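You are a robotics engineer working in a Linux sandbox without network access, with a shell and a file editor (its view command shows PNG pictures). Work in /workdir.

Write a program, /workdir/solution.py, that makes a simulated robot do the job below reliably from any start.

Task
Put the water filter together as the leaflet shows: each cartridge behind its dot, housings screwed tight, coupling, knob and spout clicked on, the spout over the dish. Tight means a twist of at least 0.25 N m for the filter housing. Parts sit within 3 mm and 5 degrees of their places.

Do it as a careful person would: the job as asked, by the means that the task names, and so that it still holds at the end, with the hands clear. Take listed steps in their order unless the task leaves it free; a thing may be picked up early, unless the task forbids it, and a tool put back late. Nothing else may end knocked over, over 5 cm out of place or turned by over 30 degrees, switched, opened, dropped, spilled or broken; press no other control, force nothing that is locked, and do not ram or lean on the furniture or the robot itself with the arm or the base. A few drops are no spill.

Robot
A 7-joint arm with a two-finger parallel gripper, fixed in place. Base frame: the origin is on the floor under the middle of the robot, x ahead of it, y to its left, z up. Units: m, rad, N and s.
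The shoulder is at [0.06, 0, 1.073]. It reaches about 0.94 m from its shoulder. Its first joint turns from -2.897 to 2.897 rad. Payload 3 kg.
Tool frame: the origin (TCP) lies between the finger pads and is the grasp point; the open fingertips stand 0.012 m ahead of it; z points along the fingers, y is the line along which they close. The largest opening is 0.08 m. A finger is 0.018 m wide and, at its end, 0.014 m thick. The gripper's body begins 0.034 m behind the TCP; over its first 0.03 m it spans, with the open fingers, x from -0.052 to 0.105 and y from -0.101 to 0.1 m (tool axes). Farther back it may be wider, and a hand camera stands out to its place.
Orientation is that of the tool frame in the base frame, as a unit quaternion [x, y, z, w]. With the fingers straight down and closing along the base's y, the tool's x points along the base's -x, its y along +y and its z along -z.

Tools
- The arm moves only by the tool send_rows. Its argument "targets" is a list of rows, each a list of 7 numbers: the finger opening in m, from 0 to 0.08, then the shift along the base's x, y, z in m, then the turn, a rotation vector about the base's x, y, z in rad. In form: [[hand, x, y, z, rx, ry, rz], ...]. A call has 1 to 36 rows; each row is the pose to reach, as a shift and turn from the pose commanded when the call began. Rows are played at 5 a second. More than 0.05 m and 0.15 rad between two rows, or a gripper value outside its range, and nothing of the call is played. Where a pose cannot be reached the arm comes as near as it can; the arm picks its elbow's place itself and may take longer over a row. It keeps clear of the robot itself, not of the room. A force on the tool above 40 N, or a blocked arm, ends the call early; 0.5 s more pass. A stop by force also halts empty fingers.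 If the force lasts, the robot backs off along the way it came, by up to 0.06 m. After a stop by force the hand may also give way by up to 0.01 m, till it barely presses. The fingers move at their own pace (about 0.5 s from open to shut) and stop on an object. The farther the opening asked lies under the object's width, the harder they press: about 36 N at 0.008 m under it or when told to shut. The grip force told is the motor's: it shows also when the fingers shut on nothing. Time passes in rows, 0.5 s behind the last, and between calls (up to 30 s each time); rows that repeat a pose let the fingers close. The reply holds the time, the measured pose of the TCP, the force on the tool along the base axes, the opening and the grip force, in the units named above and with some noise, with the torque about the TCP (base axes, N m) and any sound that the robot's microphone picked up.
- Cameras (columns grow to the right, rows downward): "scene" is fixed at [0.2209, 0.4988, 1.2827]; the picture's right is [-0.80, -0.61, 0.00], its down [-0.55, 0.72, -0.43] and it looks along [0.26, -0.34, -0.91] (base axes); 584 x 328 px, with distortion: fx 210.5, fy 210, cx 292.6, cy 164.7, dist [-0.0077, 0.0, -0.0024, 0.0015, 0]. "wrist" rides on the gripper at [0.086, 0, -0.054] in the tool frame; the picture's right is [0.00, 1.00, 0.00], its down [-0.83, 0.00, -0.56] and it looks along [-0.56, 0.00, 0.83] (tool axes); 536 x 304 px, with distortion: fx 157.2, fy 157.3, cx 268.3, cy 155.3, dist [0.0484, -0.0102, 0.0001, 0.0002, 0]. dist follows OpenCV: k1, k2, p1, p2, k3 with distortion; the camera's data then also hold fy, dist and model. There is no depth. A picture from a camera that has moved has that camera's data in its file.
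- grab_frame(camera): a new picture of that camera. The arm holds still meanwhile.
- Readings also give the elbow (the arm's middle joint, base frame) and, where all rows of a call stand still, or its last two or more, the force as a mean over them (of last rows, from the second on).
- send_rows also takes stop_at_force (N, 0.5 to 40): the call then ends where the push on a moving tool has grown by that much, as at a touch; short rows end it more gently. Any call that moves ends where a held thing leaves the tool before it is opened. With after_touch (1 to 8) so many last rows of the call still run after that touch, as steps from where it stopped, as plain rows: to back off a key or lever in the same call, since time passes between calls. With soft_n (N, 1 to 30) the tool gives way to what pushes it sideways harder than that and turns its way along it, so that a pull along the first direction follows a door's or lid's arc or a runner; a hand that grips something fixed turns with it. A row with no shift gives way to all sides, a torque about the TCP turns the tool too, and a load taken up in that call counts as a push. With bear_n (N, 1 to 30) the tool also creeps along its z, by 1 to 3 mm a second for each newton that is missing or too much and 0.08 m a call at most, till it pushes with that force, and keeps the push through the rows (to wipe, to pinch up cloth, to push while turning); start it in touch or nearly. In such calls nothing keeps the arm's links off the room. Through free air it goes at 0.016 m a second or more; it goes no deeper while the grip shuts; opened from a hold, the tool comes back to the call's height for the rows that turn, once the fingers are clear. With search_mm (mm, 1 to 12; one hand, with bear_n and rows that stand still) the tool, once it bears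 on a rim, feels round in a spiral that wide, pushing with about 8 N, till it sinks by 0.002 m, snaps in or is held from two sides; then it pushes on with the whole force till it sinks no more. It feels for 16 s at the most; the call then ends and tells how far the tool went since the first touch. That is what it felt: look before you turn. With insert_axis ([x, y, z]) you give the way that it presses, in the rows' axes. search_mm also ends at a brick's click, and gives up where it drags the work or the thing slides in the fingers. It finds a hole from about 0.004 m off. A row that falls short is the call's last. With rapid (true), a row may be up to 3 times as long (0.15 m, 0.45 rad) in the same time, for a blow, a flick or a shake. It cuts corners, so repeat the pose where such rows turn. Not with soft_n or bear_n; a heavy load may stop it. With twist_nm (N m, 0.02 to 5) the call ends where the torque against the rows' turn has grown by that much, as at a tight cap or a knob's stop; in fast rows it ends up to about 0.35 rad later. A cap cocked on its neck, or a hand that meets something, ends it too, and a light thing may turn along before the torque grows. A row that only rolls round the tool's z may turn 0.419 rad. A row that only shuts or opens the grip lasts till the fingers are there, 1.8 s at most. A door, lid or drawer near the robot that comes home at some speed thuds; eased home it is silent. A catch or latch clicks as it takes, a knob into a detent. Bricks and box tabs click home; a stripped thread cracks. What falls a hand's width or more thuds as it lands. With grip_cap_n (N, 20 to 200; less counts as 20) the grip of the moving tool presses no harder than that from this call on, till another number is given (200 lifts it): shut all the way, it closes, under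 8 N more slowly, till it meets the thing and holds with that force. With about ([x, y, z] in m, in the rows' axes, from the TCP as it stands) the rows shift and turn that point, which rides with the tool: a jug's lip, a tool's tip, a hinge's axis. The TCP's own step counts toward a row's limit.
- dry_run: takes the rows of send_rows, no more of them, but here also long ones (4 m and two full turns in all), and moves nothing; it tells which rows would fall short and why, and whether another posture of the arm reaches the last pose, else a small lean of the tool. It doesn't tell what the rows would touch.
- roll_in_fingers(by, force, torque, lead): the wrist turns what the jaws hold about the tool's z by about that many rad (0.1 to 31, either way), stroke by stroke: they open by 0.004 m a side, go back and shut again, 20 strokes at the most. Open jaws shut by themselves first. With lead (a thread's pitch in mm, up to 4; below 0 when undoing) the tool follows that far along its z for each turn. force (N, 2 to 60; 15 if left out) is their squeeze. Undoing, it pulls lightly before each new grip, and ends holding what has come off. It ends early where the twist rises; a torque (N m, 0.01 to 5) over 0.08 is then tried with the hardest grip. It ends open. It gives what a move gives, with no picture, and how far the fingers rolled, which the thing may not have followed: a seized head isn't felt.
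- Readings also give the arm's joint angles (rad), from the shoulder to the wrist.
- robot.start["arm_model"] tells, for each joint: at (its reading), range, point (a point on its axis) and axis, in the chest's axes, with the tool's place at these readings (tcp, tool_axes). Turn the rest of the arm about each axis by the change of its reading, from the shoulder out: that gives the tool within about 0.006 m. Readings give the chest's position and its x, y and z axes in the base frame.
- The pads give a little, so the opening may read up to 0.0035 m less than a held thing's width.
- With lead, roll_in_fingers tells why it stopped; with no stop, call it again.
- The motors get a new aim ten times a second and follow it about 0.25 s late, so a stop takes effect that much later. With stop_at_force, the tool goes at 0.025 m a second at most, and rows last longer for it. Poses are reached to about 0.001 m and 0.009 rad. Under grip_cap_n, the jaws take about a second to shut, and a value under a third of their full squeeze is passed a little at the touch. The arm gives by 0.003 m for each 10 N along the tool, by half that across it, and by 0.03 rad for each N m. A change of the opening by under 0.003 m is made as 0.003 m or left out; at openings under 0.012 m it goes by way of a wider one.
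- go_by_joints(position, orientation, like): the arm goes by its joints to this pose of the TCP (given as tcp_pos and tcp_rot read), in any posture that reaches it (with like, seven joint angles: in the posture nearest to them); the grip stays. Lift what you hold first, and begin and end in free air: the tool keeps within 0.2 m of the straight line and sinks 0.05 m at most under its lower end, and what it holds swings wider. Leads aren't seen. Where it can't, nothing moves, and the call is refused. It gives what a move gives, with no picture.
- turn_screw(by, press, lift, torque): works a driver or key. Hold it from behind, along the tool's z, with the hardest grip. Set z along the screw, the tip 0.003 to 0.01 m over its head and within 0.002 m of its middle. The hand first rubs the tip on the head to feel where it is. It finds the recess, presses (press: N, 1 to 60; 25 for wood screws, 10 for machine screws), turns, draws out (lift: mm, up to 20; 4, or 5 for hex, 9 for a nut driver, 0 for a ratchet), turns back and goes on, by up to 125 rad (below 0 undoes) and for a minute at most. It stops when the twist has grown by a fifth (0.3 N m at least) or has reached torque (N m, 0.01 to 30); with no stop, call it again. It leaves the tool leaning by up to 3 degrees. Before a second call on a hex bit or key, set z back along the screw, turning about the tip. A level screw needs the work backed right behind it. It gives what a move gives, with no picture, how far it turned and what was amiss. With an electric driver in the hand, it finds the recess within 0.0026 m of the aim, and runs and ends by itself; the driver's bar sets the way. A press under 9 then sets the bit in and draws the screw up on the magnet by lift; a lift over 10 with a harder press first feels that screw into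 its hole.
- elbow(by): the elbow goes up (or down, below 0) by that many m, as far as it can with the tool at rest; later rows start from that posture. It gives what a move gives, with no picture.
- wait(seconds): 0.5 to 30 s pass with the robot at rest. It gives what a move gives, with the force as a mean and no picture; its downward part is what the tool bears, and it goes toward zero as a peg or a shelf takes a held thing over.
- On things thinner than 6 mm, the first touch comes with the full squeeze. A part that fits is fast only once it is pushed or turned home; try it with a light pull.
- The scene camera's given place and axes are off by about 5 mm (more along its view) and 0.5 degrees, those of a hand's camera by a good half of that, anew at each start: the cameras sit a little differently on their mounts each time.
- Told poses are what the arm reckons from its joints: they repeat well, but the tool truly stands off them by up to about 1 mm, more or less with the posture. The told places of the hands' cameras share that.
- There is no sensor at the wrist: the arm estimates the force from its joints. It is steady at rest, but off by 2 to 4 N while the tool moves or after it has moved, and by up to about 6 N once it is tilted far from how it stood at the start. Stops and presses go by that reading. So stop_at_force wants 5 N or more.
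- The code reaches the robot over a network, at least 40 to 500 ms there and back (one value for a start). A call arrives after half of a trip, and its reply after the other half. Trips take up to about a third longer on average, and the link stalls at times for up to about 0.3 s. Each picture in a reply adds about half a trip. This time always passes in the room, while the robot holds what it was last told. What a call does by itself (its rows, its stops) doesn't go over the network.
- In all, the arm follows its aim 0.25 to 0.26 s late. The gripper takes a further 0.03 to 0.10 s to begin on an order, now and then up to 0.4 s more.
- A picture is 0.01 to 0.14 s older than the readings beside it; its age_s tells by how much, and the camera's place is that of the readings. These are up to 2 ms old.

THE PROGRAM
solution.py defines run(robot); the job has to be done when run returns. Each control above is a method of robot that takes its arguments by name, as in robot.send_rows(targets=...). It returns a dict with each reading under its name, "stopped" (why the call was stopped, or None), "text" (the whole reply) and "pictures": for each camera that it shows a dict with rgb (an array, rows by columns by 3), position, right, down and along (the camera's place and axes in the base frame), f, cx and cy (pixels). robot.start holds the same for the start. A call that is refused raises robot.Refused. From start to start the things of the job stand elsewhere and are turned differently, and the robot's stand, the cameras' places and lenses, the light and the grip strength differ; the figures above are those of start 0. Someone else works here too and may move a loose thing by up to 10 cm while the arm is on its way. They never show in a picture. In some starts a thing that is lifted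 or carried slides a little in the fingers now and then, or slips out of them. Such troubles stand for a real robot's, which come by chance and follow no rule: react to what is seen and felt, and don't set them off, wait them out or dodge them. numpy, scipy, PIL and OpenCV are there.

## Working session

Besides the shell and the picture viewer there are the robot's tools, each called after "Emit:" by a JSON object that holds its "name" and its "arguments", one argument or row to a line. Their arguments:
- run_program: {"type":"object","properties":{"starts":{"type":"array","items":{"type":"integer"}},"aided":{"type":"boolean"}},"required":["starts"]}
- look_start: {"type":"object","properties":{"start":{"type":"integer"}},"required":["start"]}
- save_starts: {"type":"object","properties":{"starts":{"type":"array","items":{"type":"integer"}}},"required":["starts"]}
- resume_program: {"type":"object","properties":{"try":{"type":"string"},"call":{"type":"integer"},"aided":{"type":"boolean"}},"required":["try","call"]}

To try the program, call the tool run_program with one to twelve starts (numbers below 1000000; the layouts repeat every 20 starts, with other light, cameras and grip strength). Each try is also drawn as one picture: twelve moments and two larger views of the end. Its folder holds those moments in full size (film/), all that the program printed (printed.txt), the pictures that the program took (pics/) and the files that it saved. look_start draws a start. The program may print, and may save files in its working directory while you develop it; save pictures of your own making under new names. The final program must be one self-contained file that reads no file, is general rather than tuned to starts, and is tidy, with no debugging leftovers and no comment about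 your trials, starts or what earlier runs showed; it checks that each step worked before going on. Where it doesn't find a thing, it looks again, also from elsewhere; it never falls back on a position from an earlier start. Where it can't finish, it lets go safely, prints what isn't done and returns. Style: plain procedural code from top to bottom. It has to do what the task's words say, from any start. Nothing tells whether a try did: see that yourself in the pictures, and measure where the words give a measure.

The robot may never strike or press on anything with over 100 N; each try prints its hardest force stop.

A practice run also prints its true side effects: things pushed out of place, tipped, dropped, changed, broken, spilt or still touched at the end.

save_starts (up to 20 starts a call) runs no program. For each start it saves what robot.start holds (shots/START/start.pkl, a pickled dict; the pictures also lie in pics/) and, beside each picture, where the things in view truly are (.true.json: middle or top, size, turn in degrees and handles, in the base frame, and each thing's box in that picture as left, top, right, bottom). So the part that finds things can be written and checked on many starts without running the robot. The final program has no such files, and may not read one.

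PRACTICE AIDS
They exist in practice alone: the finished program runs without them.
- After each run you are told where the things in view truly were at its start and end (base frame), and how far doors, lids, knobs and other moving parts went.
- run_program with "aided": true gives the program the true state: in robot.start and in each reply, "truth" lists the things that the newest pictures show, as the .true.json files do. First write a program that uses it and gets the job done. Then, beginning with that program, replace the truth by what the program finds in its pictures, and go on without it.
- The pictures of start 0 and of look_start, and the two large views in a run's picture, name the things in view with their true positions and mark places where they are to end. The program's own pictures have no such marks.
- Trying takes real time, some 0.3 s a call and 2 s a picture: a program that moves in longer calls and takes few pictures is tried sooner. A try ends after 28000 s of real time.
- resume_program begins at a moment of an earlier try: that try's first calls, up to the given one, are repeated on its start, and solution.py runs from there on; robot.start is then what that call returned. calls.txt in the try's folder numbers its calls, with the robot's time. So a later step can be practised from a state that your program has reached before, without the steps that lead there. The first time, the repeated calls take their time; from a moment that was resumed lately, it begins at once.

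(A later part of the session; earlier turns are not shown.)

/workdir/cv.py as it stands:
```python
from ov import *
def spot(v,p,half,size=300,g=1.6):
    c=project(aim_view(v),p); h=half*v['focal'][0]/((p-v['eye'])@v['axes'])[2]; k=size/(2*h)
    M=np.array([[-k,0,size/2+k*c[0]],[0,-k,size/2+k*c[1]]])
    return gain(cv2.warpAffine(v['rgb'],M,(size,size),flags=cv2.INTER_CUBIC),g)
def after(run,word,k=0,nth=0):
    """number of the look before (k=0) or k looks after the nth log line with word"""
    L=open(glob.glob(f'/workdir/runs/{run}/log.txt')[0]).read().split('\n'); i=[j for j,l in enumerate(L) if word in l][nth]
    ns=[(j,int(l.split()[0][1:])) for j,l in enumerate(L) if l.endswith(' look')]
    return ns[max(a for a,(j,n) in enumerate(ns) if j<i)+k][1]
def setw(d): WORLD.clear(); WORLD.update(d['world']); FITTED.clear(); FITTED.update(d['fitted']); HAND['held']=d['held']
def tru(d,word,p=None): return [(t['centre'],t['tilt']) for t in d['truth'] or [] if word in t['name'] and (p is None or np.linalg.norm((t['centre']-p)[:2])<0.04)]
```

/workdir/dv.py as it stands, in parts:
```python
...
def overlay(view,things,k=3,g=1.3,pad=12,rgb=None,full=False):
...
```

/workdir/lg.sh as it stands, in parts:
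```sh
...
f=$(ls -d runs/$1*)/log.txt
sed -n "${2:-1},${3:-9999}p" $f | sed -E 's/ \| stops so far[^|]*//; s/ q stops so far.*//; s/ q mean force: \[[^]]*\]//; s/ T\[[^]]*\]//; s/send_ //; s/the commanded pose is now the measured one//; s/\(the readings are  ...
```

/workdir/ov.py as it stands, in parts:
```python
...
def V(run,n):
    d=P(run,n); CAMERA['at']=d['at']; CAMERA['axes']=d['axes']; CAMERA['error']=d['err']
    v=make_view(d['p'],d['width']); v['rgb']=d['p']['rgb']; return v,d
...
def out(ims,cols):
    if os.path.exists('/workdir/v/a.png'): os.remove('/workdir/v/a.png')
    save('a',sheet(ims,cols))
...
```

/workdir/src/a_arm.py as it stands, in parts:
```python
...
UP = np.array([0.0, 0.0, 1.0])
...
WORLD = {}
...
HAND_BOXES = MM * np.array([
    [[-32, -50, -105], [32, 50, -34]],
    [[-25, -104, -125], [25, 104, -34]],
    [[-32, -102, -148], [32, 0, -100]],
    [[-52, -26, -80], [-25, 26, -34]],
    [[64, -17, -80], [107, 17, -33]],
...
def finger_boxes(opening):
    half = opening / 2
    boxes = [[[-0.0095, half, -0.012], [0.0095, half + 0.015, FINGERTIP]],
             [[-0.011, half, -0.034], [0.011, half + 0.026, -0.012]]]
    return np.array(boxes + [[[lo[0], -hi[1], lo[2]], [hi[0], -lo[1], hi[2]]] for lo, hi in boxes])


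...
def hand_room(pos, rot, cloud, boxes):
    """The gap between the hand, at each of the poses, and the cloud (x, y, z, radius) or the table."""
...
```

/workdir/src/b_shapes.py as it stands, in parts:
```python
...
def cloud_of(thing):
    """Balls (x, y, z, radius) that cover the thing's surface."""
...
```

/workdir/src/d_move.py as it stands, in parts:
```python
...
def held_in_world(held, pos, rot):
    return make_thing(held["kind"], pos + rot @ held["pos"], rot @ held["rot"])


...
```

```bash
cd /workdir; cat > rs.sh <<'E'
#!/bin/bash
# recovery summary
grep -E "=====|FAR|NEAR|FOUND|SET DOWN|letting|TROUBLE|SEARCHED|passed its" runs/$1/log.txt | sed -E 's/^ +//; s/the fingers met something on the way to the/MET/; s/\(the readings.*//; s/(\.[0-9]{3})[0-9]/\1/g; s/0\././g; s/, /,/g; s/ T\[[^]]*\]//; s/\| stops so far.*//' | tr '\n' ';' | sed 's/=====/\n==/g' | cut -c1-${W:-520}; echo
E
chmod +x rs.sh; for s in 0 5 6; do echo "-- $s"; ./rs.sh 032_start$s | head -12; done; for s in 0 5 6 14 1; do grep -m1 -B7 "fingers met" runs/032_start$s/log.txt | grep -v look | cut -c1-170| tail -6; done
```

```text
-- 0

== swivel;
== knob;TROUBLE DROPPED on purpose;
== knob;FAR knob [.452,-.160,.740] 93 .727 [];NEAR knob [.452,-.160,.74] 90 .646 [];FOUND knob [.444,-.170,.739] 90;SET DOWN [.454,-.258,.778] -.17;letting go [.0,-.1,.0];FAR knob [.461,-.259,.737] 3 .719 [];NEAR knob [.461,-.259,.736] 2 .727 [];FOUND knob [.461,-.259,.724] 0;TROUBLE DROPPED on purpose;
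== knob;FAR knob [.476,-.133,.738] 88 .680 [];NEAR knob [.476,-.136,.738] 90 .673 [];FOUND knob [.478,-.123,.738] 90;SET DOWN [.455,-.258,.778] -.17;letting go [.7,-.8,-.7];FAR knob [.460,-.260,.736] 2 .725 [];NEAR knob [.460,-.259,.736] 0 .733 [];FOUND knob [.459,-.26,.724] 0;
== coupling;TROUBLE DROPPED on purpose;
== coupling;FAR coupling [.481,-.045,.730] 90 .470 [([.481,-.046,.73],90)];NEAR coupling [.481,-.045,.728] 91 .630 [([.481,-.046,.73],90)];FOUND coupling [.493,-.051,.729] 91;SEARCHED spout [.3,.1,-.7] .35;TROUBLE MET coupling;
== coupling;FAR spout [.554,-.176,.808] 4 .465 [];NEAR spout [.554,-.177,.807] 4 .474 [];FOUND spout [.504,-.188,.725] 4;SEARCHED spout [-.5,.3,.0] .36;FAR coupling [.475,-.043,.731] 8 .328 [([.481,-.046,.73],90)];NEAR coupling [.481,-.045,.728] 91 .629 [([.481,-.046,.73],90)];FOUND coupling [.493,-.050,.729] 91;FAR spout [.553,-.177,.808] 4 .470 [];NEAR spout [.553,-.177,.807] 4 .491 [];FOUND spout [.504,-.188,.725] 4;TROUBLE MET coupling;
== coupling;SEARCHED spout [-.0,-.7,.0] .36;FAR coupling [.481,-.036,.729] 94 .311 [([.481,-.046,.73],90)];NEAR coupling [.481,-.045,.729] 91 .634 [([.481,-.046,.73],90)];FOUND coupling [.493,-.050,.729] 91;FAR spout [.554,-.177,.807] 4 .470 [];NEAR spout [.553,-.177,.807] 4 .491 [];FOUND spout [.504,-.188,.725] 4;TROUBLE MET coupling;
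== coupling;SEARCHED spout [.4,-.6,.0] .37;FAR coupling [.478,-.046,.725] 3 .312 [([.481,-.046,.73],90)];NEAR coupling [.481,-.045,.728] 91 .639 [([.481,-.046,.73],90)];FOUND coupling [.493,-.050,.729] 91;FAR spout [.553,-.177,.808] 4 .468 [];NEAR spout [.553,-.177,.807] 4 .487 [];FOUND spout [.504,-.189,.725] 4;TROUBLE MET coupling;
== coupling;SEARCHED spout [-.4,.5,.0] .37;FAR coupling [.472,-.042,.731] 3 .313 [([.481,-.046,.73],90)];NEAR coupling [.481,-.045,.729] 92 .644 [([.481,-.046,.73],90)];FOUND coupling [.492,-.050,.729] 92;FAR spout [.553,-.177,.808] 4 .467 [];NEAR spout [.553,-.177,.807] 4 .481 [];FOUND spout [.504,-.189,.725] 4;#561 send_ {'stop_at_force': 10} t1190 p[.482,-.045,.762] F[-1.1,.0,-2.0] w.041 q stops so far: 1,the hardest at 40 N | stopped in row 5: the force on the tool passed its limit at 40 N ;TROUBLE MET coupling

-- 5

== swivel;
== spout;TROUBLE DROPPED on purpose;
== spout;FAR spout [.520,-.103,.730] 90 .616 [];NEAR spout [.526,-.096,.728] 88 .512 [];FOUND spout [.452,-.170,.728] 88;SET DOWN [.454,-.196,.852] -.18;letting go [-4.9,-.4,14.1];FAR spout [.399,-.119,.740] 93 .642 [];NEAR spout [.393,-.115,.728] 94 .533 [];FOUND spout [.459,-.198,.734] 94;TROUBLE MET spout;
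== spout;FAR spout [.399,-.119,.738] 90 .620 [];NEAR spout [.399,-.121,.730] 89 .532 [];FOUND spout [.465,-.205,.728] 89;TROUBLE MET spout;
== spout;FAR spout [.393,-.115,.735] 88 .659 [];NEAR spout [.392,-.115,.729] 94 .530 [];FOUND spout [.458,-.199,.734] 94;TROUBLE the spout doesn't stay in view;
== spout;TROUBLE MET spout;
== spout;FAR spout [.402,-.117,.730] 88 .597 [];NEAR spout [.395,-.116,.73] 95 .538 [];FOUND spout [.460,-.200,.737] 95;TROUBLE MET spout;

-- 6

== dish;TROUBLE DROPPED on purpose;
== dish;FAR dish [.514,-.055,.734] 6 .567 [([.514,-.055,.729],0)];NEAR dish [.514,-.055,.729] 1 .674 [([.514,-.055,.729],0)];FOUND dish [.514,-.054,.72] 0;
== grille;SEARCHED knob [-.4,-.5,.0] .38;TROUBLE DROPPED on purpose;
== grille;FAR knob [.567,-.286,.737] 2 .664 [];NEAR knob [.567,-.286,.736] 1 .600 [];FOUND knob [.566,-.286,.724] 0;FAR grille [.520,-.143,.729] 10 .397 [([.519,-.144,.728],0)];NEAR grille [.519,-.143,.729] 1 .491 [([.519,-.144,.728],0)];FOUND grille [.519,-.143,.724] 0;SEARCHED spout [-3.9,8.5,.0] .29;
== spout;FAR spout [.779,-.319,.725] 90 .458 [];NEAR spout [.782,-.322,.721] 91 .291 [];FAR spout [.679,-.318,.727] 90 .375 [];NEAR spout [.691,-.321,.725] 92 .239 [];FAR spout [.547,-.211,.804] 1 .435 [];NEAR spout [.550,-.209,.806] 3 .430 [];FOUND spout [.599,-.209,.725] 3;TROUBLE DROPPED on purpose;
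== spout;FAR spout [.546,-.061,.731] 89 .563 [];NEAR spout [.539,-.063,.725] 92 .520 [];FOUND spout [.633,-.110,.727] 92;TROUBLE MET spout;
== spout;FAR spout [.545,-.060,.729] 89 .596 [];NEAR spout [.544,-.064,.725] 96 .532 [];FOUND spout [.639,-.093,.732] 96;TROUBLE MET spout;
== spout;FAR spout [.543,-.063,.732] 91 .576 [];NEAR spout [.548,-.060,.725] 98 .543 [];FOUND spout [.641,-.108,.736] 98;TROUBLE MET spout;
== spout;#415 send_  t782 p[.541,-.034,.741] F[-1.6,-1.8,2.3] w.070 q mean force: [-2.6,-3.07,4.78] ;TROUBLE the arm stopped: stopped in row 1: the force on the tool passed its limit at 40 N ;
== spout;FAR spout [.545,-.060,.729] 89 .601 [];NEAR spout [.548,-.060,.725] 97 .542 [];FOUND spout [.641,-.107,.734] 97;SET DOWN [.608,-.226,.866] -.23;letting go [.1,1.2,1.1];FAR spout [.795,-.320,.725] 91 .398 [];NEAR spout [.78,-.321,.723] 91 .278 [];FAR spout [.694,-.027,.723] 88 .382 [];NEAR spout [.693,-.045,.725] 91 .258 [];FAR spout [.286,-.124,.721] 88 .384 [];NEAR spout [.280,-.121,.733] 93 .305 [];FAR spout [.287,-.029,.723] 94 .361 [];NEAR spout [.273,-.016,.721] 90 .366 [];FAR spout [.588,-.250,.731] 

#318 send_  t620 p[0.4842, -0.0455, 0.7853] F[-2.8, 1.0, -1.8] T[0.01, -0.28, -0.03] w0.0416 q mean force: [-2.35, 0.77, -2.11]
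    part coupling [0.3, -0.6] 0.64
#320 send_  t622 p[0.4842, -0.0461, 0.7826] F[0.1, -0.3, -0.4] T[0.02, -0.06, -0.05] w0.0416 q 
#321 send_  t623 p[0.484, -0.0463, 0.779] F[-2.0, 0.1, -1.5] T[-0.01, -0.17, 0.01] w0.0416 q 
#322 send_ {'stop_at_force': 10} t625 p[0.4844, -0.0465, 0.7629] F[-1.2, -0.3, 0.0] T[0.03, -0.2, 0.07] w0.0415 q stopped in row 6: the force on the tool changed by as mu
    TROUBLE the fingers met something on the way to the coupling
#174 send_  t319 p[0.3467, -0.1329, 0.79] F[1.4, 0.4, 0.2] T[-0.09, 0.2, 0.06] w0.0398 q mean force: [1.14, 0.39, 0.23]
    part spout [6.3, 2.4] 0.49
#176 send_  t321 p[0.3584, -0.1353, 0.7867] F[1.6, 1.3, -0.3] T[-0.27, 0.15, 0.1] w0.0398 q 
#177 send_  t322 p[0.3575, -0.1344, 0.7836] F[1.5, 0.5, -0.6] T[-0.19, 0.13, 0.14] w0.0398 q 
#178 send_ {'stop_at_force': 10} t324 p[0.3583, -0.1351, 0.7536] F[0.8, -0.5, 1.5] T[-0.17, 0.02, -0.08] w0.0399 q stopped in row 8: the force on the tool changed by as m
    TROUBLE the fingers met something on the way to the spout
#330 send_  t612 p[0.5338, -0.0277, 0.7859] F[1.0, 0.2, 2.8] T[-0.2, 0.08, -0.01] w0.0397 q mean force: [1.1, 0.46, 2.5]
    part spout [5.5, 6.8] 0.43
#332 send_  t613 p[0.5357, -0.0237, 0.7826] F[0.2, -0.1, 1.7] T[-0.18, -0.1, -0.05] w0.0397 q 
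#333 send_  t614 p[0.5363, -0.0246, 0.7789] F[0.4, -0.3, 2.4] T[-0.13, 0.05, 0.07] w0.0397 q 
#334 send_ {'stop_at_force': 10} t616 p[0.5368, -0.0235, 0.763] F[0.6, 0.0, 4.1] T[-0.14, 0.1, 0.0] w0.0397 q stopped in row 5: the force on the tool changed by as much a
    TROUBLE the fingers met something on the way to the spout
#261 send_  t488 p[0.4896, 0.1517, 0.787] F[-0.2, 0.3, -0.5] T[-0.2, -0.07, 0.11] w0.056 q mean force: [-0.2, 0.15, -0.57]
    part ceramic [0.4, 0.8] 0.57
#263 send_  t489 p[0.4912, 0.1523, 0.7837] F[-0.3, -0.2, -0.8] T[-0.08, -0.05, 0.08] w0.056 q 
#264 send_  t490 p[0.49, 0.1528, 0.781] F[-0.5, -0.4, -0.3] T[-0.09, -0.01, 0.1] w0.056 q 
#265 send_ {'stop_at_force': 10} t493 p[0.4912, 0.152, 0.7441] F[-0.6, -0.6, 0.1] T[0.08, 0.01, 0.07] w0.0558 q stopped in row 10: the force on the tool changed by as muc
    TROUBLE the fingers met something on the way to the ceramic
#243 send_  t474 p[0.2508, 0.4805, 0.7665] F[0.4, -0.3, 1.3] T[-0.03, -0.2, -0.09] w0.022 q mean force: [0.51, -0.38, 1.21]
    part seal 2 [2.1, 1.8] 0.45
#245 send_  t476 p[0.2575, 0.4811, 0.7632] F[-0.9, -0.4, 2.0] T[-0.02, -0.18, -0.08] w0.022 q 
#246 send_  t477 p[0.2578, 0.4814, 0.7605] F[-0.1, -0.4, 1.9] T[-0.09, -0.17, -0.07] w0.022 q 
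#247 send_ {'stop_at_force': 10} t479 p[0.2576, 0.4816, 0.7439] F[0.6, -1.3, 1.3] T[0.11, 0.02, -0.18] w0.022 q stopped in row 6: the force on the tool changed by as much
    TROUBLE the fingers met something on the way to the seal 2
```

```bash
cd /workdir && cat > t.py <<'E'
from cv import *
ims=[]
for r,n in (('032_start0',319),('032_start5',175),('032_start6',331),('032_start14',262),('032_start1',244)):
    v,d=V(r,n); setw(d); R=v['tool']
    nm={'0':'coupling','5':'spout','6':'spout','14':'ceramic','1':'seal 2'}[r[9:]]; th=WORLD[nm]
    L=open(f'runs/{r}/log.txt').read().split('\n'); i=[j for j,l in enumerate(L) if l.startswith(f'#{n} ')][0]
    print(r,[l for l in L[:i] if ' plan ' in l][-1],'lean %.2f'%math.atan2(-R[2,0],-R[2,2]))
    stop=np.array(eval(L[i+4].split(' p')[1].split(' F')[0]))
    for k,o in WORLD.items():
        if k!=nm or 1:
            g=[hand_room(stop[None]+0.1*UP,R[None],cloud_of(o)+[0,0,0.1,0],b[None])[0] for b in np.vstack([HAND_BOXES,finger_boxes(v['opening'])])]
            if min(g)<0.008: print('   ',k,np.round(np.array(g)*1e3))
    ims.append(overlay(v,[th],k=1,rgb=v['rgb'],full=True))
out(ims,3)
E
python t.py
```

```text
032_start0     plan 14.73 [0.0, 0.0, 0.0] [-0.1, 0.5, 0.0, 2.5, 0.1, 0.3, 0.3] lean -0.14
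    base [33. 26. 92. 50. 59. 76.  1. 22. 42. 51.]
032_start5     plan 4.88 [0.035, 0.0, 0.0] [0.0, 0.5, -0.6, 2.9, -0.6, -0.4, 0.7] lean 0.15
    dish [ 41.  42. 100.  51.  41.  63.  18.  28.  -0.  23.]
032_start6     plan 3.38 [0.0, 0.0, 0.0] [0.1, 0.5, -0.2, 2.5, -0.2, 0.0, 0.9] lean 0.15
    dish [ 48.  48. 109.  55.  69.  79.   3.  27.  45.  54.]
    grille [ 44.  44. 106.  51.  70.  78.  -1.  23.  49.  55.]
032_start14     plan 5.15 [0.0, 0.0, 0.0] [0.3, 0.5, 0.0, 2.5, -0.0, 0.2, -1.0] lean 0.00
    base [16. 11. 75. 29. 44. 68. 67. 67.  1.  7.]
032_start1     plan 0.27 [0.0, 0.0, 0.0] [1.2, 0.6, 0.0, 2.3, 0.0, 0.3, 0.1] lean -0.00
    big tray [ 46.  46. 107.  46.  47.  71.   1.  24.  -1.  24.]
    seal 2 [ 49.  49. 110.  49.  60.  74.   8.  29.   6.  28.]
```

View /workdir/v/a.png

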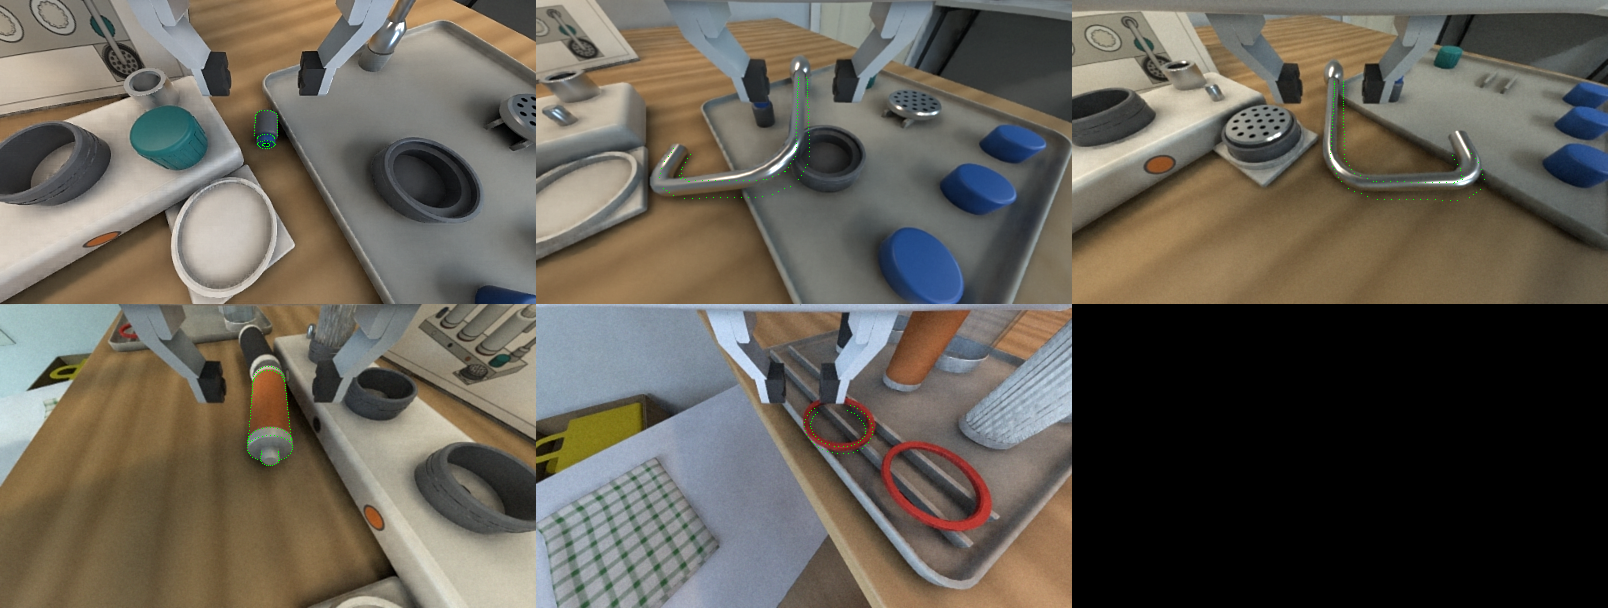

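```bash
cd /workdir; for s in 2 14; do echo "-- $s"; W=380 ./rs.sh 032_start$s | awk '!s[substr($0,1,60)]++' | head -9; done; for s in 5 6; do grep -A32 -m1 "SET DOWN \[0.[46][50]" runs/032_start$s/log.txt | grep -E "held|stop_at|bear|letting" | sed -E 's/ T\[[^]]*\]//' | cut -c1-260; done
```

```text
-- 2
SEARCHED grille [-6.2,-2.9,.0] .22;
== sediment;FAR grille [.577,.070,.767] 3 .305 [([.417,-.225,.736],0)];NEAR grille [.583,.074,.779] 2 .113 [([.417,-.225,.736],0)];FAR grille [.579,.233,.761] 1 .201 [([.417,-.225,.736],0)];NEAR grille [.582,.229,.769] 4 .134 [([.417,-.225,.736],0)];FAR grille [.582,.154,.758] 16 .188 [([.417,-.225,.736],0)];NEAR grille [.583,.148,.769] 15 .127 [([.417,-.225,.736],0)];SEARCHED 
== sediment;FAR housing 3 [.517,.563,.790] 2 .437 [([.518,.563,.79],0)];NEAR housing 3 [.517,.562,.789] 1 .43 [([.518,.563,.79],0)];FOUND housing 3 [.517,.561,.724] 0;FAR sediment [.487,.272,.737] 92 .608 [([.488,.276,.738],90)];NEAR sediment [.487,.272,.737] 90 .618 [([.488,.276,.738],90)];FOUND sediment [.496,.325,.737] 90;SEARCHED seal 3 [.4,-.2,.0] .37;TROUBLE the sediment 
== sediment;SEARCHED seal 2 [.5,-.7,.0] .28;SEARCHED grille [-2.9,-75.5,-4.6] .24;FAR seal 3 [.360,.389,.734] 1 .422 [([.358,.56,.734],0),([.361,.391,.734],0)];NEAR seal 3 [.360,.39,.734] 1 .622 [([.358,.56,.734],0),([.361,.391,.734],0)];FOUND seal 3 [.360,.39,.732] 0;FAR sediment [.494,.272,.737] 91 .614 [([.495,.276,.738],90)];NEAR sediment [.494,.271,.737] 90 .634 [([.495,.2
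== sediment;#462 send_  t1068 p[.487,.252,.742] F[-1.5,1.1,2.6] w.079 q mean force: [-4.79,2.17,4.83] ;TROUBLE the arm stopped: stopped in row 1: the force on the tool passed its limit at 40 N ;
== sediment;SEARCHED grille [-1.0,92.5,-7.7] .27;FAR seal 3 [.360,.389,.735] 1 .422 [([.358,.56,.734],0),([.361,.391,.734],0)];NEAR seal 3 [.360,.389,.734] 1 .622 [([.358,.56,.734],0),([.361,.391,.734],0)];FOUND seal 3 [.360,.389,.732] 0;FAR sediment [.494,.272,.737] 91 .615 [([.495,.276,.738],90)];NEAR sediment [.494,.271,.737] 90 .637 [([.495,.276,.738],90)];FOUND sediment [.
== sediment;FAR seal 2 [.358,.559,.733] 1 .332 [([.358,.56,.734],0),([.36,.475,.734],0)];NEAR seal 2 [.358,.559,.734] 2 .609 [([.358,.56,.734],0),([.36,.475,.734],0)];FOUND seal 2 [.357,.559,.732] 0;FAR housing 1 [.519,.391,.790] 1 .461 [([.521,.393,.79],0)];NEAR housing 1 [.519,.391,.789] 0 .469 [([.521,.393,.79],0)];FOUND housing 1 [.520,.391,.724] 0;FAR sediment [.596,.278,.
== carbon;FAR seal 2 [.357,.560,.731] 4 .297 [([.358,.56,.734],0),([.36,.475,.734],0)];NEAR seal 2 [.358,.559,.734] 2 .606 [([.358,.56,.734],0),([.36,.475,.734],0)];FOUND seal 2 [.357,.559,.732] 0;TROUBLE DROPPED on purpose;
== carbon;SEARCHED seal 2 [-.6,1.1,.0] .37;FAR carbon [.457,.586,.743] 92 .616 [([.458,.579,.747],83)];NEAR carbon [.457,.581,.745] 84 .666 [([.458,.579,.747],83)];FOUND carbon [.460,.528,.739] 84;FAR seal 2 [.358,.559,.735] 1 .343 [([.358,.56,.734],0),([.36,.476,.734],0)];NEAR seal 2 [.358,.559,.734] 1 .617 [([.358,.56,.734],0),([.36,.476,.734],0)];FOUND seal 2 [.358,.559,.732
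-- 14

== sediment;SEARCHED housing 3 [-.4,-.3,.0] .29;TROUBLE DROPPED on purpose;
== sediment;FAR housing 3 [.500,.588,.790] 0 .486 [([.502,.589,.79],0)];NEAR housing 3 [.500,.588,.790] 0 .508 [([.502,.589,.79],0)];FOUND housing 3 [.500,.588,.724] 0;FAR sediment [.447,.396,.781] 0 .604 [([.448,.398,.775],0)];NEAR sediment [.447,.397,.779] 0 .602 [([.448,.398,.775],0)];FOUND sediment [.447,.397,.724] 0;
== carbon;SEARCHED housing 1 [104.8,-33.8,-4.0] .26;TROUBLE DROPPED on purpose;
== carbon;FAR housing 1 [.508,.419,.789] 1 .461 [([.509,.419,.79],0)];NEAR housing 1 [.508,.419,.789] 0 .486 [([.509,.419,.79],0)];FOUND housing 1 [.508,.418,.724] 0;FAR carbon [.503,.273,.737] 91 .658 [([.504,.277,.738],90)];NEAR carbon [.503,.272,.737] 89 .683 [([.504,.277,.738],90)];FOUND carbon [.501,.327,.736] 89;TROUBLE there is no room for the hand;
== carbon;TROUBLE there is no room for the hand;
== ceramic;TROUBLE DROPPED on purpose;
== ceramic;FAR ceramic [.496,.172,.737] 92 .657 [([.497,.175,.738],90)];NEAR ceramic [.496,.172,.737] 90 .674 [([.497,.175,.738],90)];FOUND ceramic [.508,.224,.736] 90;TROUBLE MET ceramic;
== ceramic;#266 send_  t494 p[.488,.152,.744] F[.0,-.9,-.5] w.067 q mean force: [-2.59,-.51,1.63] ;TROUBLE the arm stopped: stopped in row 1: the force on the tool passed its limit at 47 N ;
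    held [-1.5, -0.0, 0.6] [0.0, 0.003, 0.0] 0.27 0.21 0.27 
    held [-0.3, -0.0, 0.1] [0.0, 0.001, 0.0] 0.25 0.21 0.27 
#136 send_ {'stop_at_force': 10} t226 p[0.4544, -0.1961, 0.8703] F[1.9, 0.8, 0.1] w0.0111 q stopped in row 5: the force on the tool changed by as much as was asked; the commanded pose now lies on the row's line, as far along as the tool got
#137 send_ {'bear_n': 8, 'search_mm': 7, 'insert_axis': [0, 0, -1]} t243 p[0.4497, -0.1971, 0.8685] F[0.1, 0.4, 9.8] w0.0108 q mean force: [0.69, 0.58, 6.49] | the tool went since the first touch: [-0.0045, -0.0009, -0.0019]
    letting go [-4.9, -0.4, 14.1]
    held [-1.1, 0.0, 0.2] [-0.0, -0.001, -0.0] 0.3 0.24 0.29 
    held [0.2, 0.0, -0.1] [-0.0, -0.0, -0.0] 0.33 0.26 0.3 
#473 send_ {'stop_at_force': 10} t894 p[0.6081, -0.2262, 0.8682] F[0.6, -1.7, 3.4] w0.0108 q stops so far: 1, the hardest at 40 N | stopped in row 11: the force on the tool changed by as much as was asked; the commanded pose now lies on the row's line, as far 
    letting go [0.1, 1.2, 1.1]
```

```bash
cd /workdir && grep -A14 "letting go \[0.1" runs/032_start6/log.txt | sed -E 's/ T\[[^]]*\]//; s/stops so far[^|]*//; s/mean force.*//' | cut -c1-150; grep -B12 "letting go \[0.1" runs/032_start6/log.txt | grep -E "plan|look"; cat > t.py <<'E'
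from cv import *
r='032_start6'; n=after(r,'letting go [0.1',0); ims=[]
for r,n in ((r,n),(r,after(r,'letting go [0.1',1)),('032_start5',after('032_start5','letting go',0))):
    v,d=V(r,n); setw(d)
    th=[held_in_world(d['held'],v['tcp'],v['tool'])] if d['held'] else [WORLD['spout']]
    ims.append(overlay(v,th,k=1,rgb=v['rgb'],full=True))
out(ims,3)
E
python t.py
```

```text
    letting go [0.1, 1.2, 1.1]
#474 send_  t896 p[0.6081, -0.2262, 0.8682] F[0.5, -1.8, 3.2] w0.0148 q 
#475 send_  t897 p[0.6081, -0.2262, 0.8682] F[0.4, -2.0, 3.4] w0.0399 q 
#476 send_  t899 p[0.6181, -0.2643, 0.877] F[1.6, -0.9, 0.9] w0.0399 q out of reach, approached as far as the arm can: row 6 (row 6: the arm is stretc
#477 send_  t901 p[0.6172, -0.2635, 0.9162] F[2.0, -0.8, 2.1] w0.0399 q 
#478 send_  t902 p[0.6177, -0.2641, 0.9786] F[0.4, -0.6, 1.0] w0.0399 q 
#479 send_  t904 p[0.6177, -0.2641, 0.9783] F[0.6, -0.8, 1.1] w0.08 q 
    plan 0.03 [0.0, 0.0, 0.0] [-0.4, 0.1, -0.0, 2.1, 0.1, 1.0, 0.9]
    travel 0 2
#480 go_by  t906 p[0.6886, -0.1729, 0.9995] F[0.9, -2.7, 1.3] w0.08 q[-0.8, 0.8, 0.5, 1.2, 0.3, 1.7, 0.9] 
#481 go_by  t908 p[0.5603, -0.2213, 0.9995] F[0.0, -0.2, 1.5] w0.08 q[-0.4, 0.1, -0.0, 2.1, 0.1, 1.0, 0.9] 
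#482 send_  t909 p[0.561, -0.2201, 1.0002] F[-0.4, -0.1, 0.7] w0.08 q 
#483 look
    plan 0 [0.0, 0.0, 0.0] [-0.4, 0.2, -0.0, 2.0, -0.0, 1.1, -0.0]
    travel 0 1
#465 look
#469 look
```

View /workdir/v/a.png

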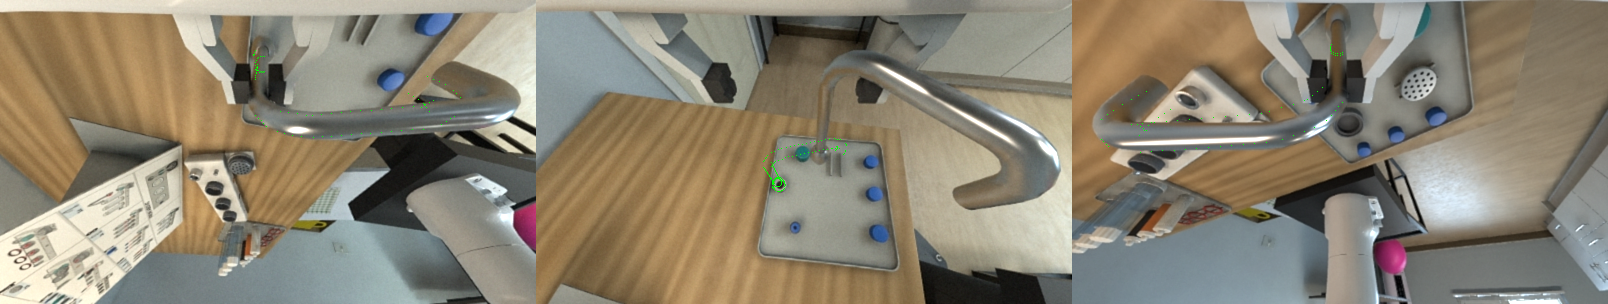

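```bash
cd /workdir && wc -l src/*.py && cat build.sh && cat src/a_arm.py
```

```text
   207 src/a_arm.py
   196 src/b_shapes.py
   308 src/c_vision.py
   233 src/d_move.py
   364 src/e_track.py
   714 src/f_job.py
    52 src/z_dev.py
  2074 total
#!/bin/bash
cd /workdir; cat src/[a-f]_*.py src/z_dev.py $1 > solution.py; python -m py_compile solution.py
import math

import cv2
import numpy as np
from scipy.spatial.transform import Rotation

TABLE = 0.72
UP = np.array([0.0, 0.0, 1.0])
MM = 0.001

ARM = {}
WORLD = {}
BUMPS = []


# ---------------------------------------------------------------- geometry

def unit(v):
    return v / np.maximum(np.linalg.norm(v, axis=-1, keepdims=True), 1e-12)


def turn(vector):
    return Rotation.from_rotvec(vector).as_matrix()


def turn_of(matrix):
    return Rotation.from_matrix(matrix).as_rotvec()


def heading(angle):
    return np.array([math.cos(angle), math.sin(angle), 0.0])


def wrap(angle):
    return (angle + math.pi) % (2 * math.pi) - math.pi


def tool_down(yaw, lean=0.0):
    """Fingers down and the hand camera facing along yaw; lean swings the fingertips that way."""
    return turn(UP * yaw) @ turn([0.0, -lean, 0.0]) @ np.diag([-1.0, 1.0, -1.0])


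def circle(radius, count):
    angles = np.arange(count) * 2 * math.pi / count
    return radius * np.stack([np.cos(angles), np.sin(angles), 0 * angles], 1)


# ---------------------------------------------------------------- the arm's kinematics and room to move

HAND_BOXES = MM * np.array([
    [[-32, -50, -105], [32, 50, -34]],
    [[-25, -104, -125], [25, 104, -34]],
    [[-32, -102, -148], [32, 0, -100]],
    [[-52, -26, -80], [-25, 26, -34]],
    [[64, -17, -80], [107, 17, -33]],
    [[30, -7, -100], [70, 7, -58]]])
FINGERTIP = 0.013
WRIST_RADIUS = 0.045
# A wall cupboard may hang over the back of the table: this far behind the trays, the arm stays under this height.
CUPBOARD = (0.26, 1.32)
MAST = np.array([[-0.18, 0.18, 0.74], [-0.18, 0.18, 1.6]])


def learn_arm(start):
    model = start["arm_model"]
    axes = np.array(start["chest axes"]).T
    chest = np.array(start["chest position"])
    ARM["at"] = np.array(model["at"])
    ARM["low"], ARM["high"] = np.array(model["range"]).T
    ARM["point"] = np.array(model["point"]) @ axes.T + chest
    ARM["axis"] = unit(np.array(model["axis"]) @ axes.T)
    ARM["tcp"] = axes @ model["tcp"] + chest
    ARM["tool"] = Rotation.from_matrix(axes @ np.array(model["tool_axes"]).T).as_matrix()


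def chain(q):
    """Joint points, joint axes, TCP and tool axes for each row of joint angles."""
    rot = np.tile(np.eye(3), (len(q), 1, 1))
    shift = np.zeros((len(q), 3))
    points, axes = [], []
    for i in range(7):
        points.append(rot @ ARM["point"][i] + shift)
        axes.append(rot @ ARM["axis"][i])
        step = turn(axes[i] * (q[:, i:i + 1] - ARM["at"][i]))
        rot = step @ rot
        shift = np.einsum("nij,nj->ni", step, shift - points[i]) + points[i]
    return np.stack(points, 1), np.stack(axes, 1), rot @ ARM["tcp"] + shift, rot @ ARM["tool"]


def solve_joints(q, pos, rot, rounds):
    """Joint angles near q that reach the poses, and which of them do."""
    q = q.copy()
    for _ in range(rounds + 1):
        points, axes, tcp, tool = chain(q)
        miss = np.hstack([pos - tcp, 0.3 * turn_of(rot @ tool.transpose(0, 2, 1))])
        jac = np.concatenate([np.cross(axes, tcp[:, None] - points), 0.3 * axes], 2)
        room = np.minimum(q - ARM["low"], ARM["high"] - q)
        ease = np.clip(room / 0.3, 0.02, 1.0)[:, :, None]
        gram = jac.transpose(0, 2, 1) @ (ease * jac) + 2e-5 * np.eye(6)
        step = ((ease * jac) @ np.linalg.solve(gram, miss[:, :, None]))[:, :, 0]
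        step /= np.maximum(1.0, np.abs(step).max(1, keepdims=True) / 0.35)
        q = np.clip(q + step, ARM["low"] + 0.02, ARM["high"] - 0.02)
    return q, np.linalg.norm(miss, axis=1) < 0.001


def postures(pos, rot):
    """Various postures for each pose: the joint angles and the index of the pose that they reach."""
    swings = [(0.0, 0.0)] + [(side * s, lift) for side in (1, -1)
                             for s, lift in ((0.5, -0.3), (0.5, 0.4), (1.1, -0.5), (1.1, 0.6), (1.6, 1.0), (1.6, -1.0))]
    index = np.repeat(np.arange(len(pos)), len(swings))
    swing, lift = np.tile(swings, (len(pos), 1)).T
    pos, rot = pos[index], rot[index]
    bearing = np.arctan2(pos[:, 1], pos[:, 0] - ARM["point"][0, 0])
    yaw = np.arctan2(-rot[:, 0, 1], rot[:, 1, 1])
    middle = (ARM["low"][6] + ARM["high"][6]) / 2
    roll = wrap(bearing - yaw - middle) + middle
    one = np.ones(len(pos))
    seeds = np.stack([bearing + swing, lift, -swing, 2.5 * one, lift * swing * 0.6, 0.8 * one, roll], 1)
    q, good = solve_joints(np.clip(seeds, ARM["low"] + 0.2, ARM["high"] - 0.2), pos, rot, 24)
    return q[good], index[good]


def segment_distance(points, a, b):
    """Distances (n, m) from points (m, 3) or (n, m, 3) to n segments."""
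    along = (b - a)[:, None]
    rel = points - a[:, None]
    part = np.clip((rel * along).sum(2) / (along * along).sum(2), 0.0, 1.0)
    return np.linalg.norm(rel - part[:, :, None] * along, axis=2)


def finger_boxes(opening):
    half = opening / 2
    boxes = [[[-0.0095, half, -0.012], [0.0095, half + 0.015, FINGERTIP]],
             [[-0.011, half, -0.034], [0.011, half + 0.026, -0.012]]]
    return np.array(boxes + [[[lo[0], -hi[1], lo[2]], [hi[0], -lo[1], hi[2]]] for lo, hi in boxes])


def depth_of(boxes, rot):
    """How far the boxes reach below the TCP, for each of the tool's orientations."""
    slope = rot[:, None, 2]
    return -np.minimum(boxes[:, 0] * slope, boxes[:, 1] * slope).sum(2).min(1)


def hand_room(pos, rot, cloud, boxes):
    """The gap between the hand, at each of the poses, and the cloud (x, y, z, radius) or the table."""
    gaps = np.full(len(pos), 0.1)
    for i in range(len(pos)):
        local = (cloud[:, :3] - pos[i]) @ rot[i]
        near = (np.abs(local[:, :2]).max(1) < 0.15) & (local[:, 2] < 0.22)
        if near.any():
            local = local[near]
            out = np.maximum(boxes[:, None, 0] - local, local - boxes[:, None, 1])
            gap = np.linalg.norm(np.maximum(out, 0.0), axis=2) + np.minimum(out.max(2), 0.0)
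            side = np.hypot(local[:, 0], local[:, 1]) - WRIST_RADIUS
            wrist = np.hypot(np.maximum(side, 0.0), np.maximum(local[:, 2] + 0.095, 0.0))
            gaps[i] = (np.minimum(gap.min(0), wrist) - cloud[near, 3]).min()
    return np.minimum(gaps, 4 * (pos[:, 2] - depth_of(HAND_BOXES, rot) - TABLE - 0.004))


def arm_room(q, cloud):
    """For each posture, the gap from the forearm and wrist to the cloud, and from the arm to the robot itself."""
    points, axes, tcp, tool = chain(q)
    wrist, side, fore = points[:, 5], axes[:, 5], axes[:, 4]
    links = [(wrist - 0.01 * side, wrist + 0.08 * side, 0.053),
             (wrist, tcp - 0.21 * tool[:, :, 2], 0.05),
             (wrist + 0.085 * side, wrist + 0.06 * side - 0.19 * fore, 0.04),
             (wrist - 0.22 * fore, points[:, 3], 0.06)]
    room = np.full(len(q), 0.1)
    for a, b, radius in links:
        lowest = np.minimum(a[:, 2], b[:, 2]) - radius
        room = np.minimum(room, lowest - TABLE - 0.01)
        tall = cloud[cloud[:, 2] > lowest.min() - 0.04]
        if len(tall):
            room = np.minimum(room, (segment_distance(tall[None, :, :3], a, b) - tall[:, 3]).min(1) - radius)
    tops = np.stack([wrist, wrist + 0.08 * side, (wrist + points[:, 3]) / 2 + 0.04 * side, points[:, 3]], 1)
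    if "small tray" in WORLD:
        left, right = WORLD["big tray"]["pos"], WORLD["small tray"]["pos"]
        back = (tops - right) @ unit(np.cross(left - right, UP))
        room = np.minimum(room, np.maximum(CUPBOARD[0] - back, CUPBOARD[1] - tops[:, :, 2]).min(1).clip(0.05) - 0.05)
    knobs = MM * np.array([[86, 0, -56, 28], [0, 80, -58, 30], [0, -80, -58, 30], [0, 80, -100, 30], [0, -75, -120, 34],
                           [0, 0, -60, 45], [0, 0, -140, 46], [0, 0, -210, 50], [0, 0, -270, 48]])
    balls = np.concatenate([tcp[:, None] + np.einsum("nij,kj->nki", tool, knobs[:, :3]),
                            np.stack([wrist, wrist + 0.08 * side, wrist + 0.07 * side - 0.1 * fore], 1)], 1)
    radii = np.r_[knobs[:, 3], 0.053, 0.053, 0.04]
    shoulder = points[:, 0]
    body = [(shoulder - 0.33 * UP, shoulder - 0.24 * UP, 0.075), (shoulder - 0.24 * UP, shoulder, 0.062),
            (shoulder - 0.075 * axes[:, 1], shoulder + 0.075 * axes[:, 1], 0.06),
            (shoulder - 0.08 * axes[:, 1], shoulder - 0.14 * UP, 0.055),
            (shoulder + 0.08 * axes[:, 1], shoulder + 0.14 * axes[:, 2], 0.055)]
    own = np.full(len(q), 0.1)
    for a, b, radius in body:
        own = np.minimum(own, (segment_distance(balls, a, b) - radii).min(1) - radius)
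    elbow = np.stack([points[:, 2], points[:, 3] + 0.06 * axes[:, 3], points[:, 3] - 0.06 * axes[:, 3]], 1)
    own = np.minimum(own, segment_distance(elbow, MAST[:1], MAST[1:]).min(1) - 0.09)
    return room, own


def posture_cost(q, cloud):
    room, own = arm_room(q, cloud)
    limit = np.minimum(q - ARM["low"], ARM["high"] - q)
    return (gap_cost(room - 0.004) + 0.6 * gap_cost(own - 0.012)
            + 32 * (np.maximum(0.25 - limit, 0.0) ** 2).sum(1) + 0.6 * q[:, 4] ** 2 + 0.15 * q[:, 2] ** 2
            + sum(10 * np.exp(-((q - bump)[:, :6] ** 2).sum(1) / 0.1) for bump in BUMPS))


def gap_cost(gap):
    return (np.maximum(0.022 - gap, 0.0) / 0.012) ** 3
```

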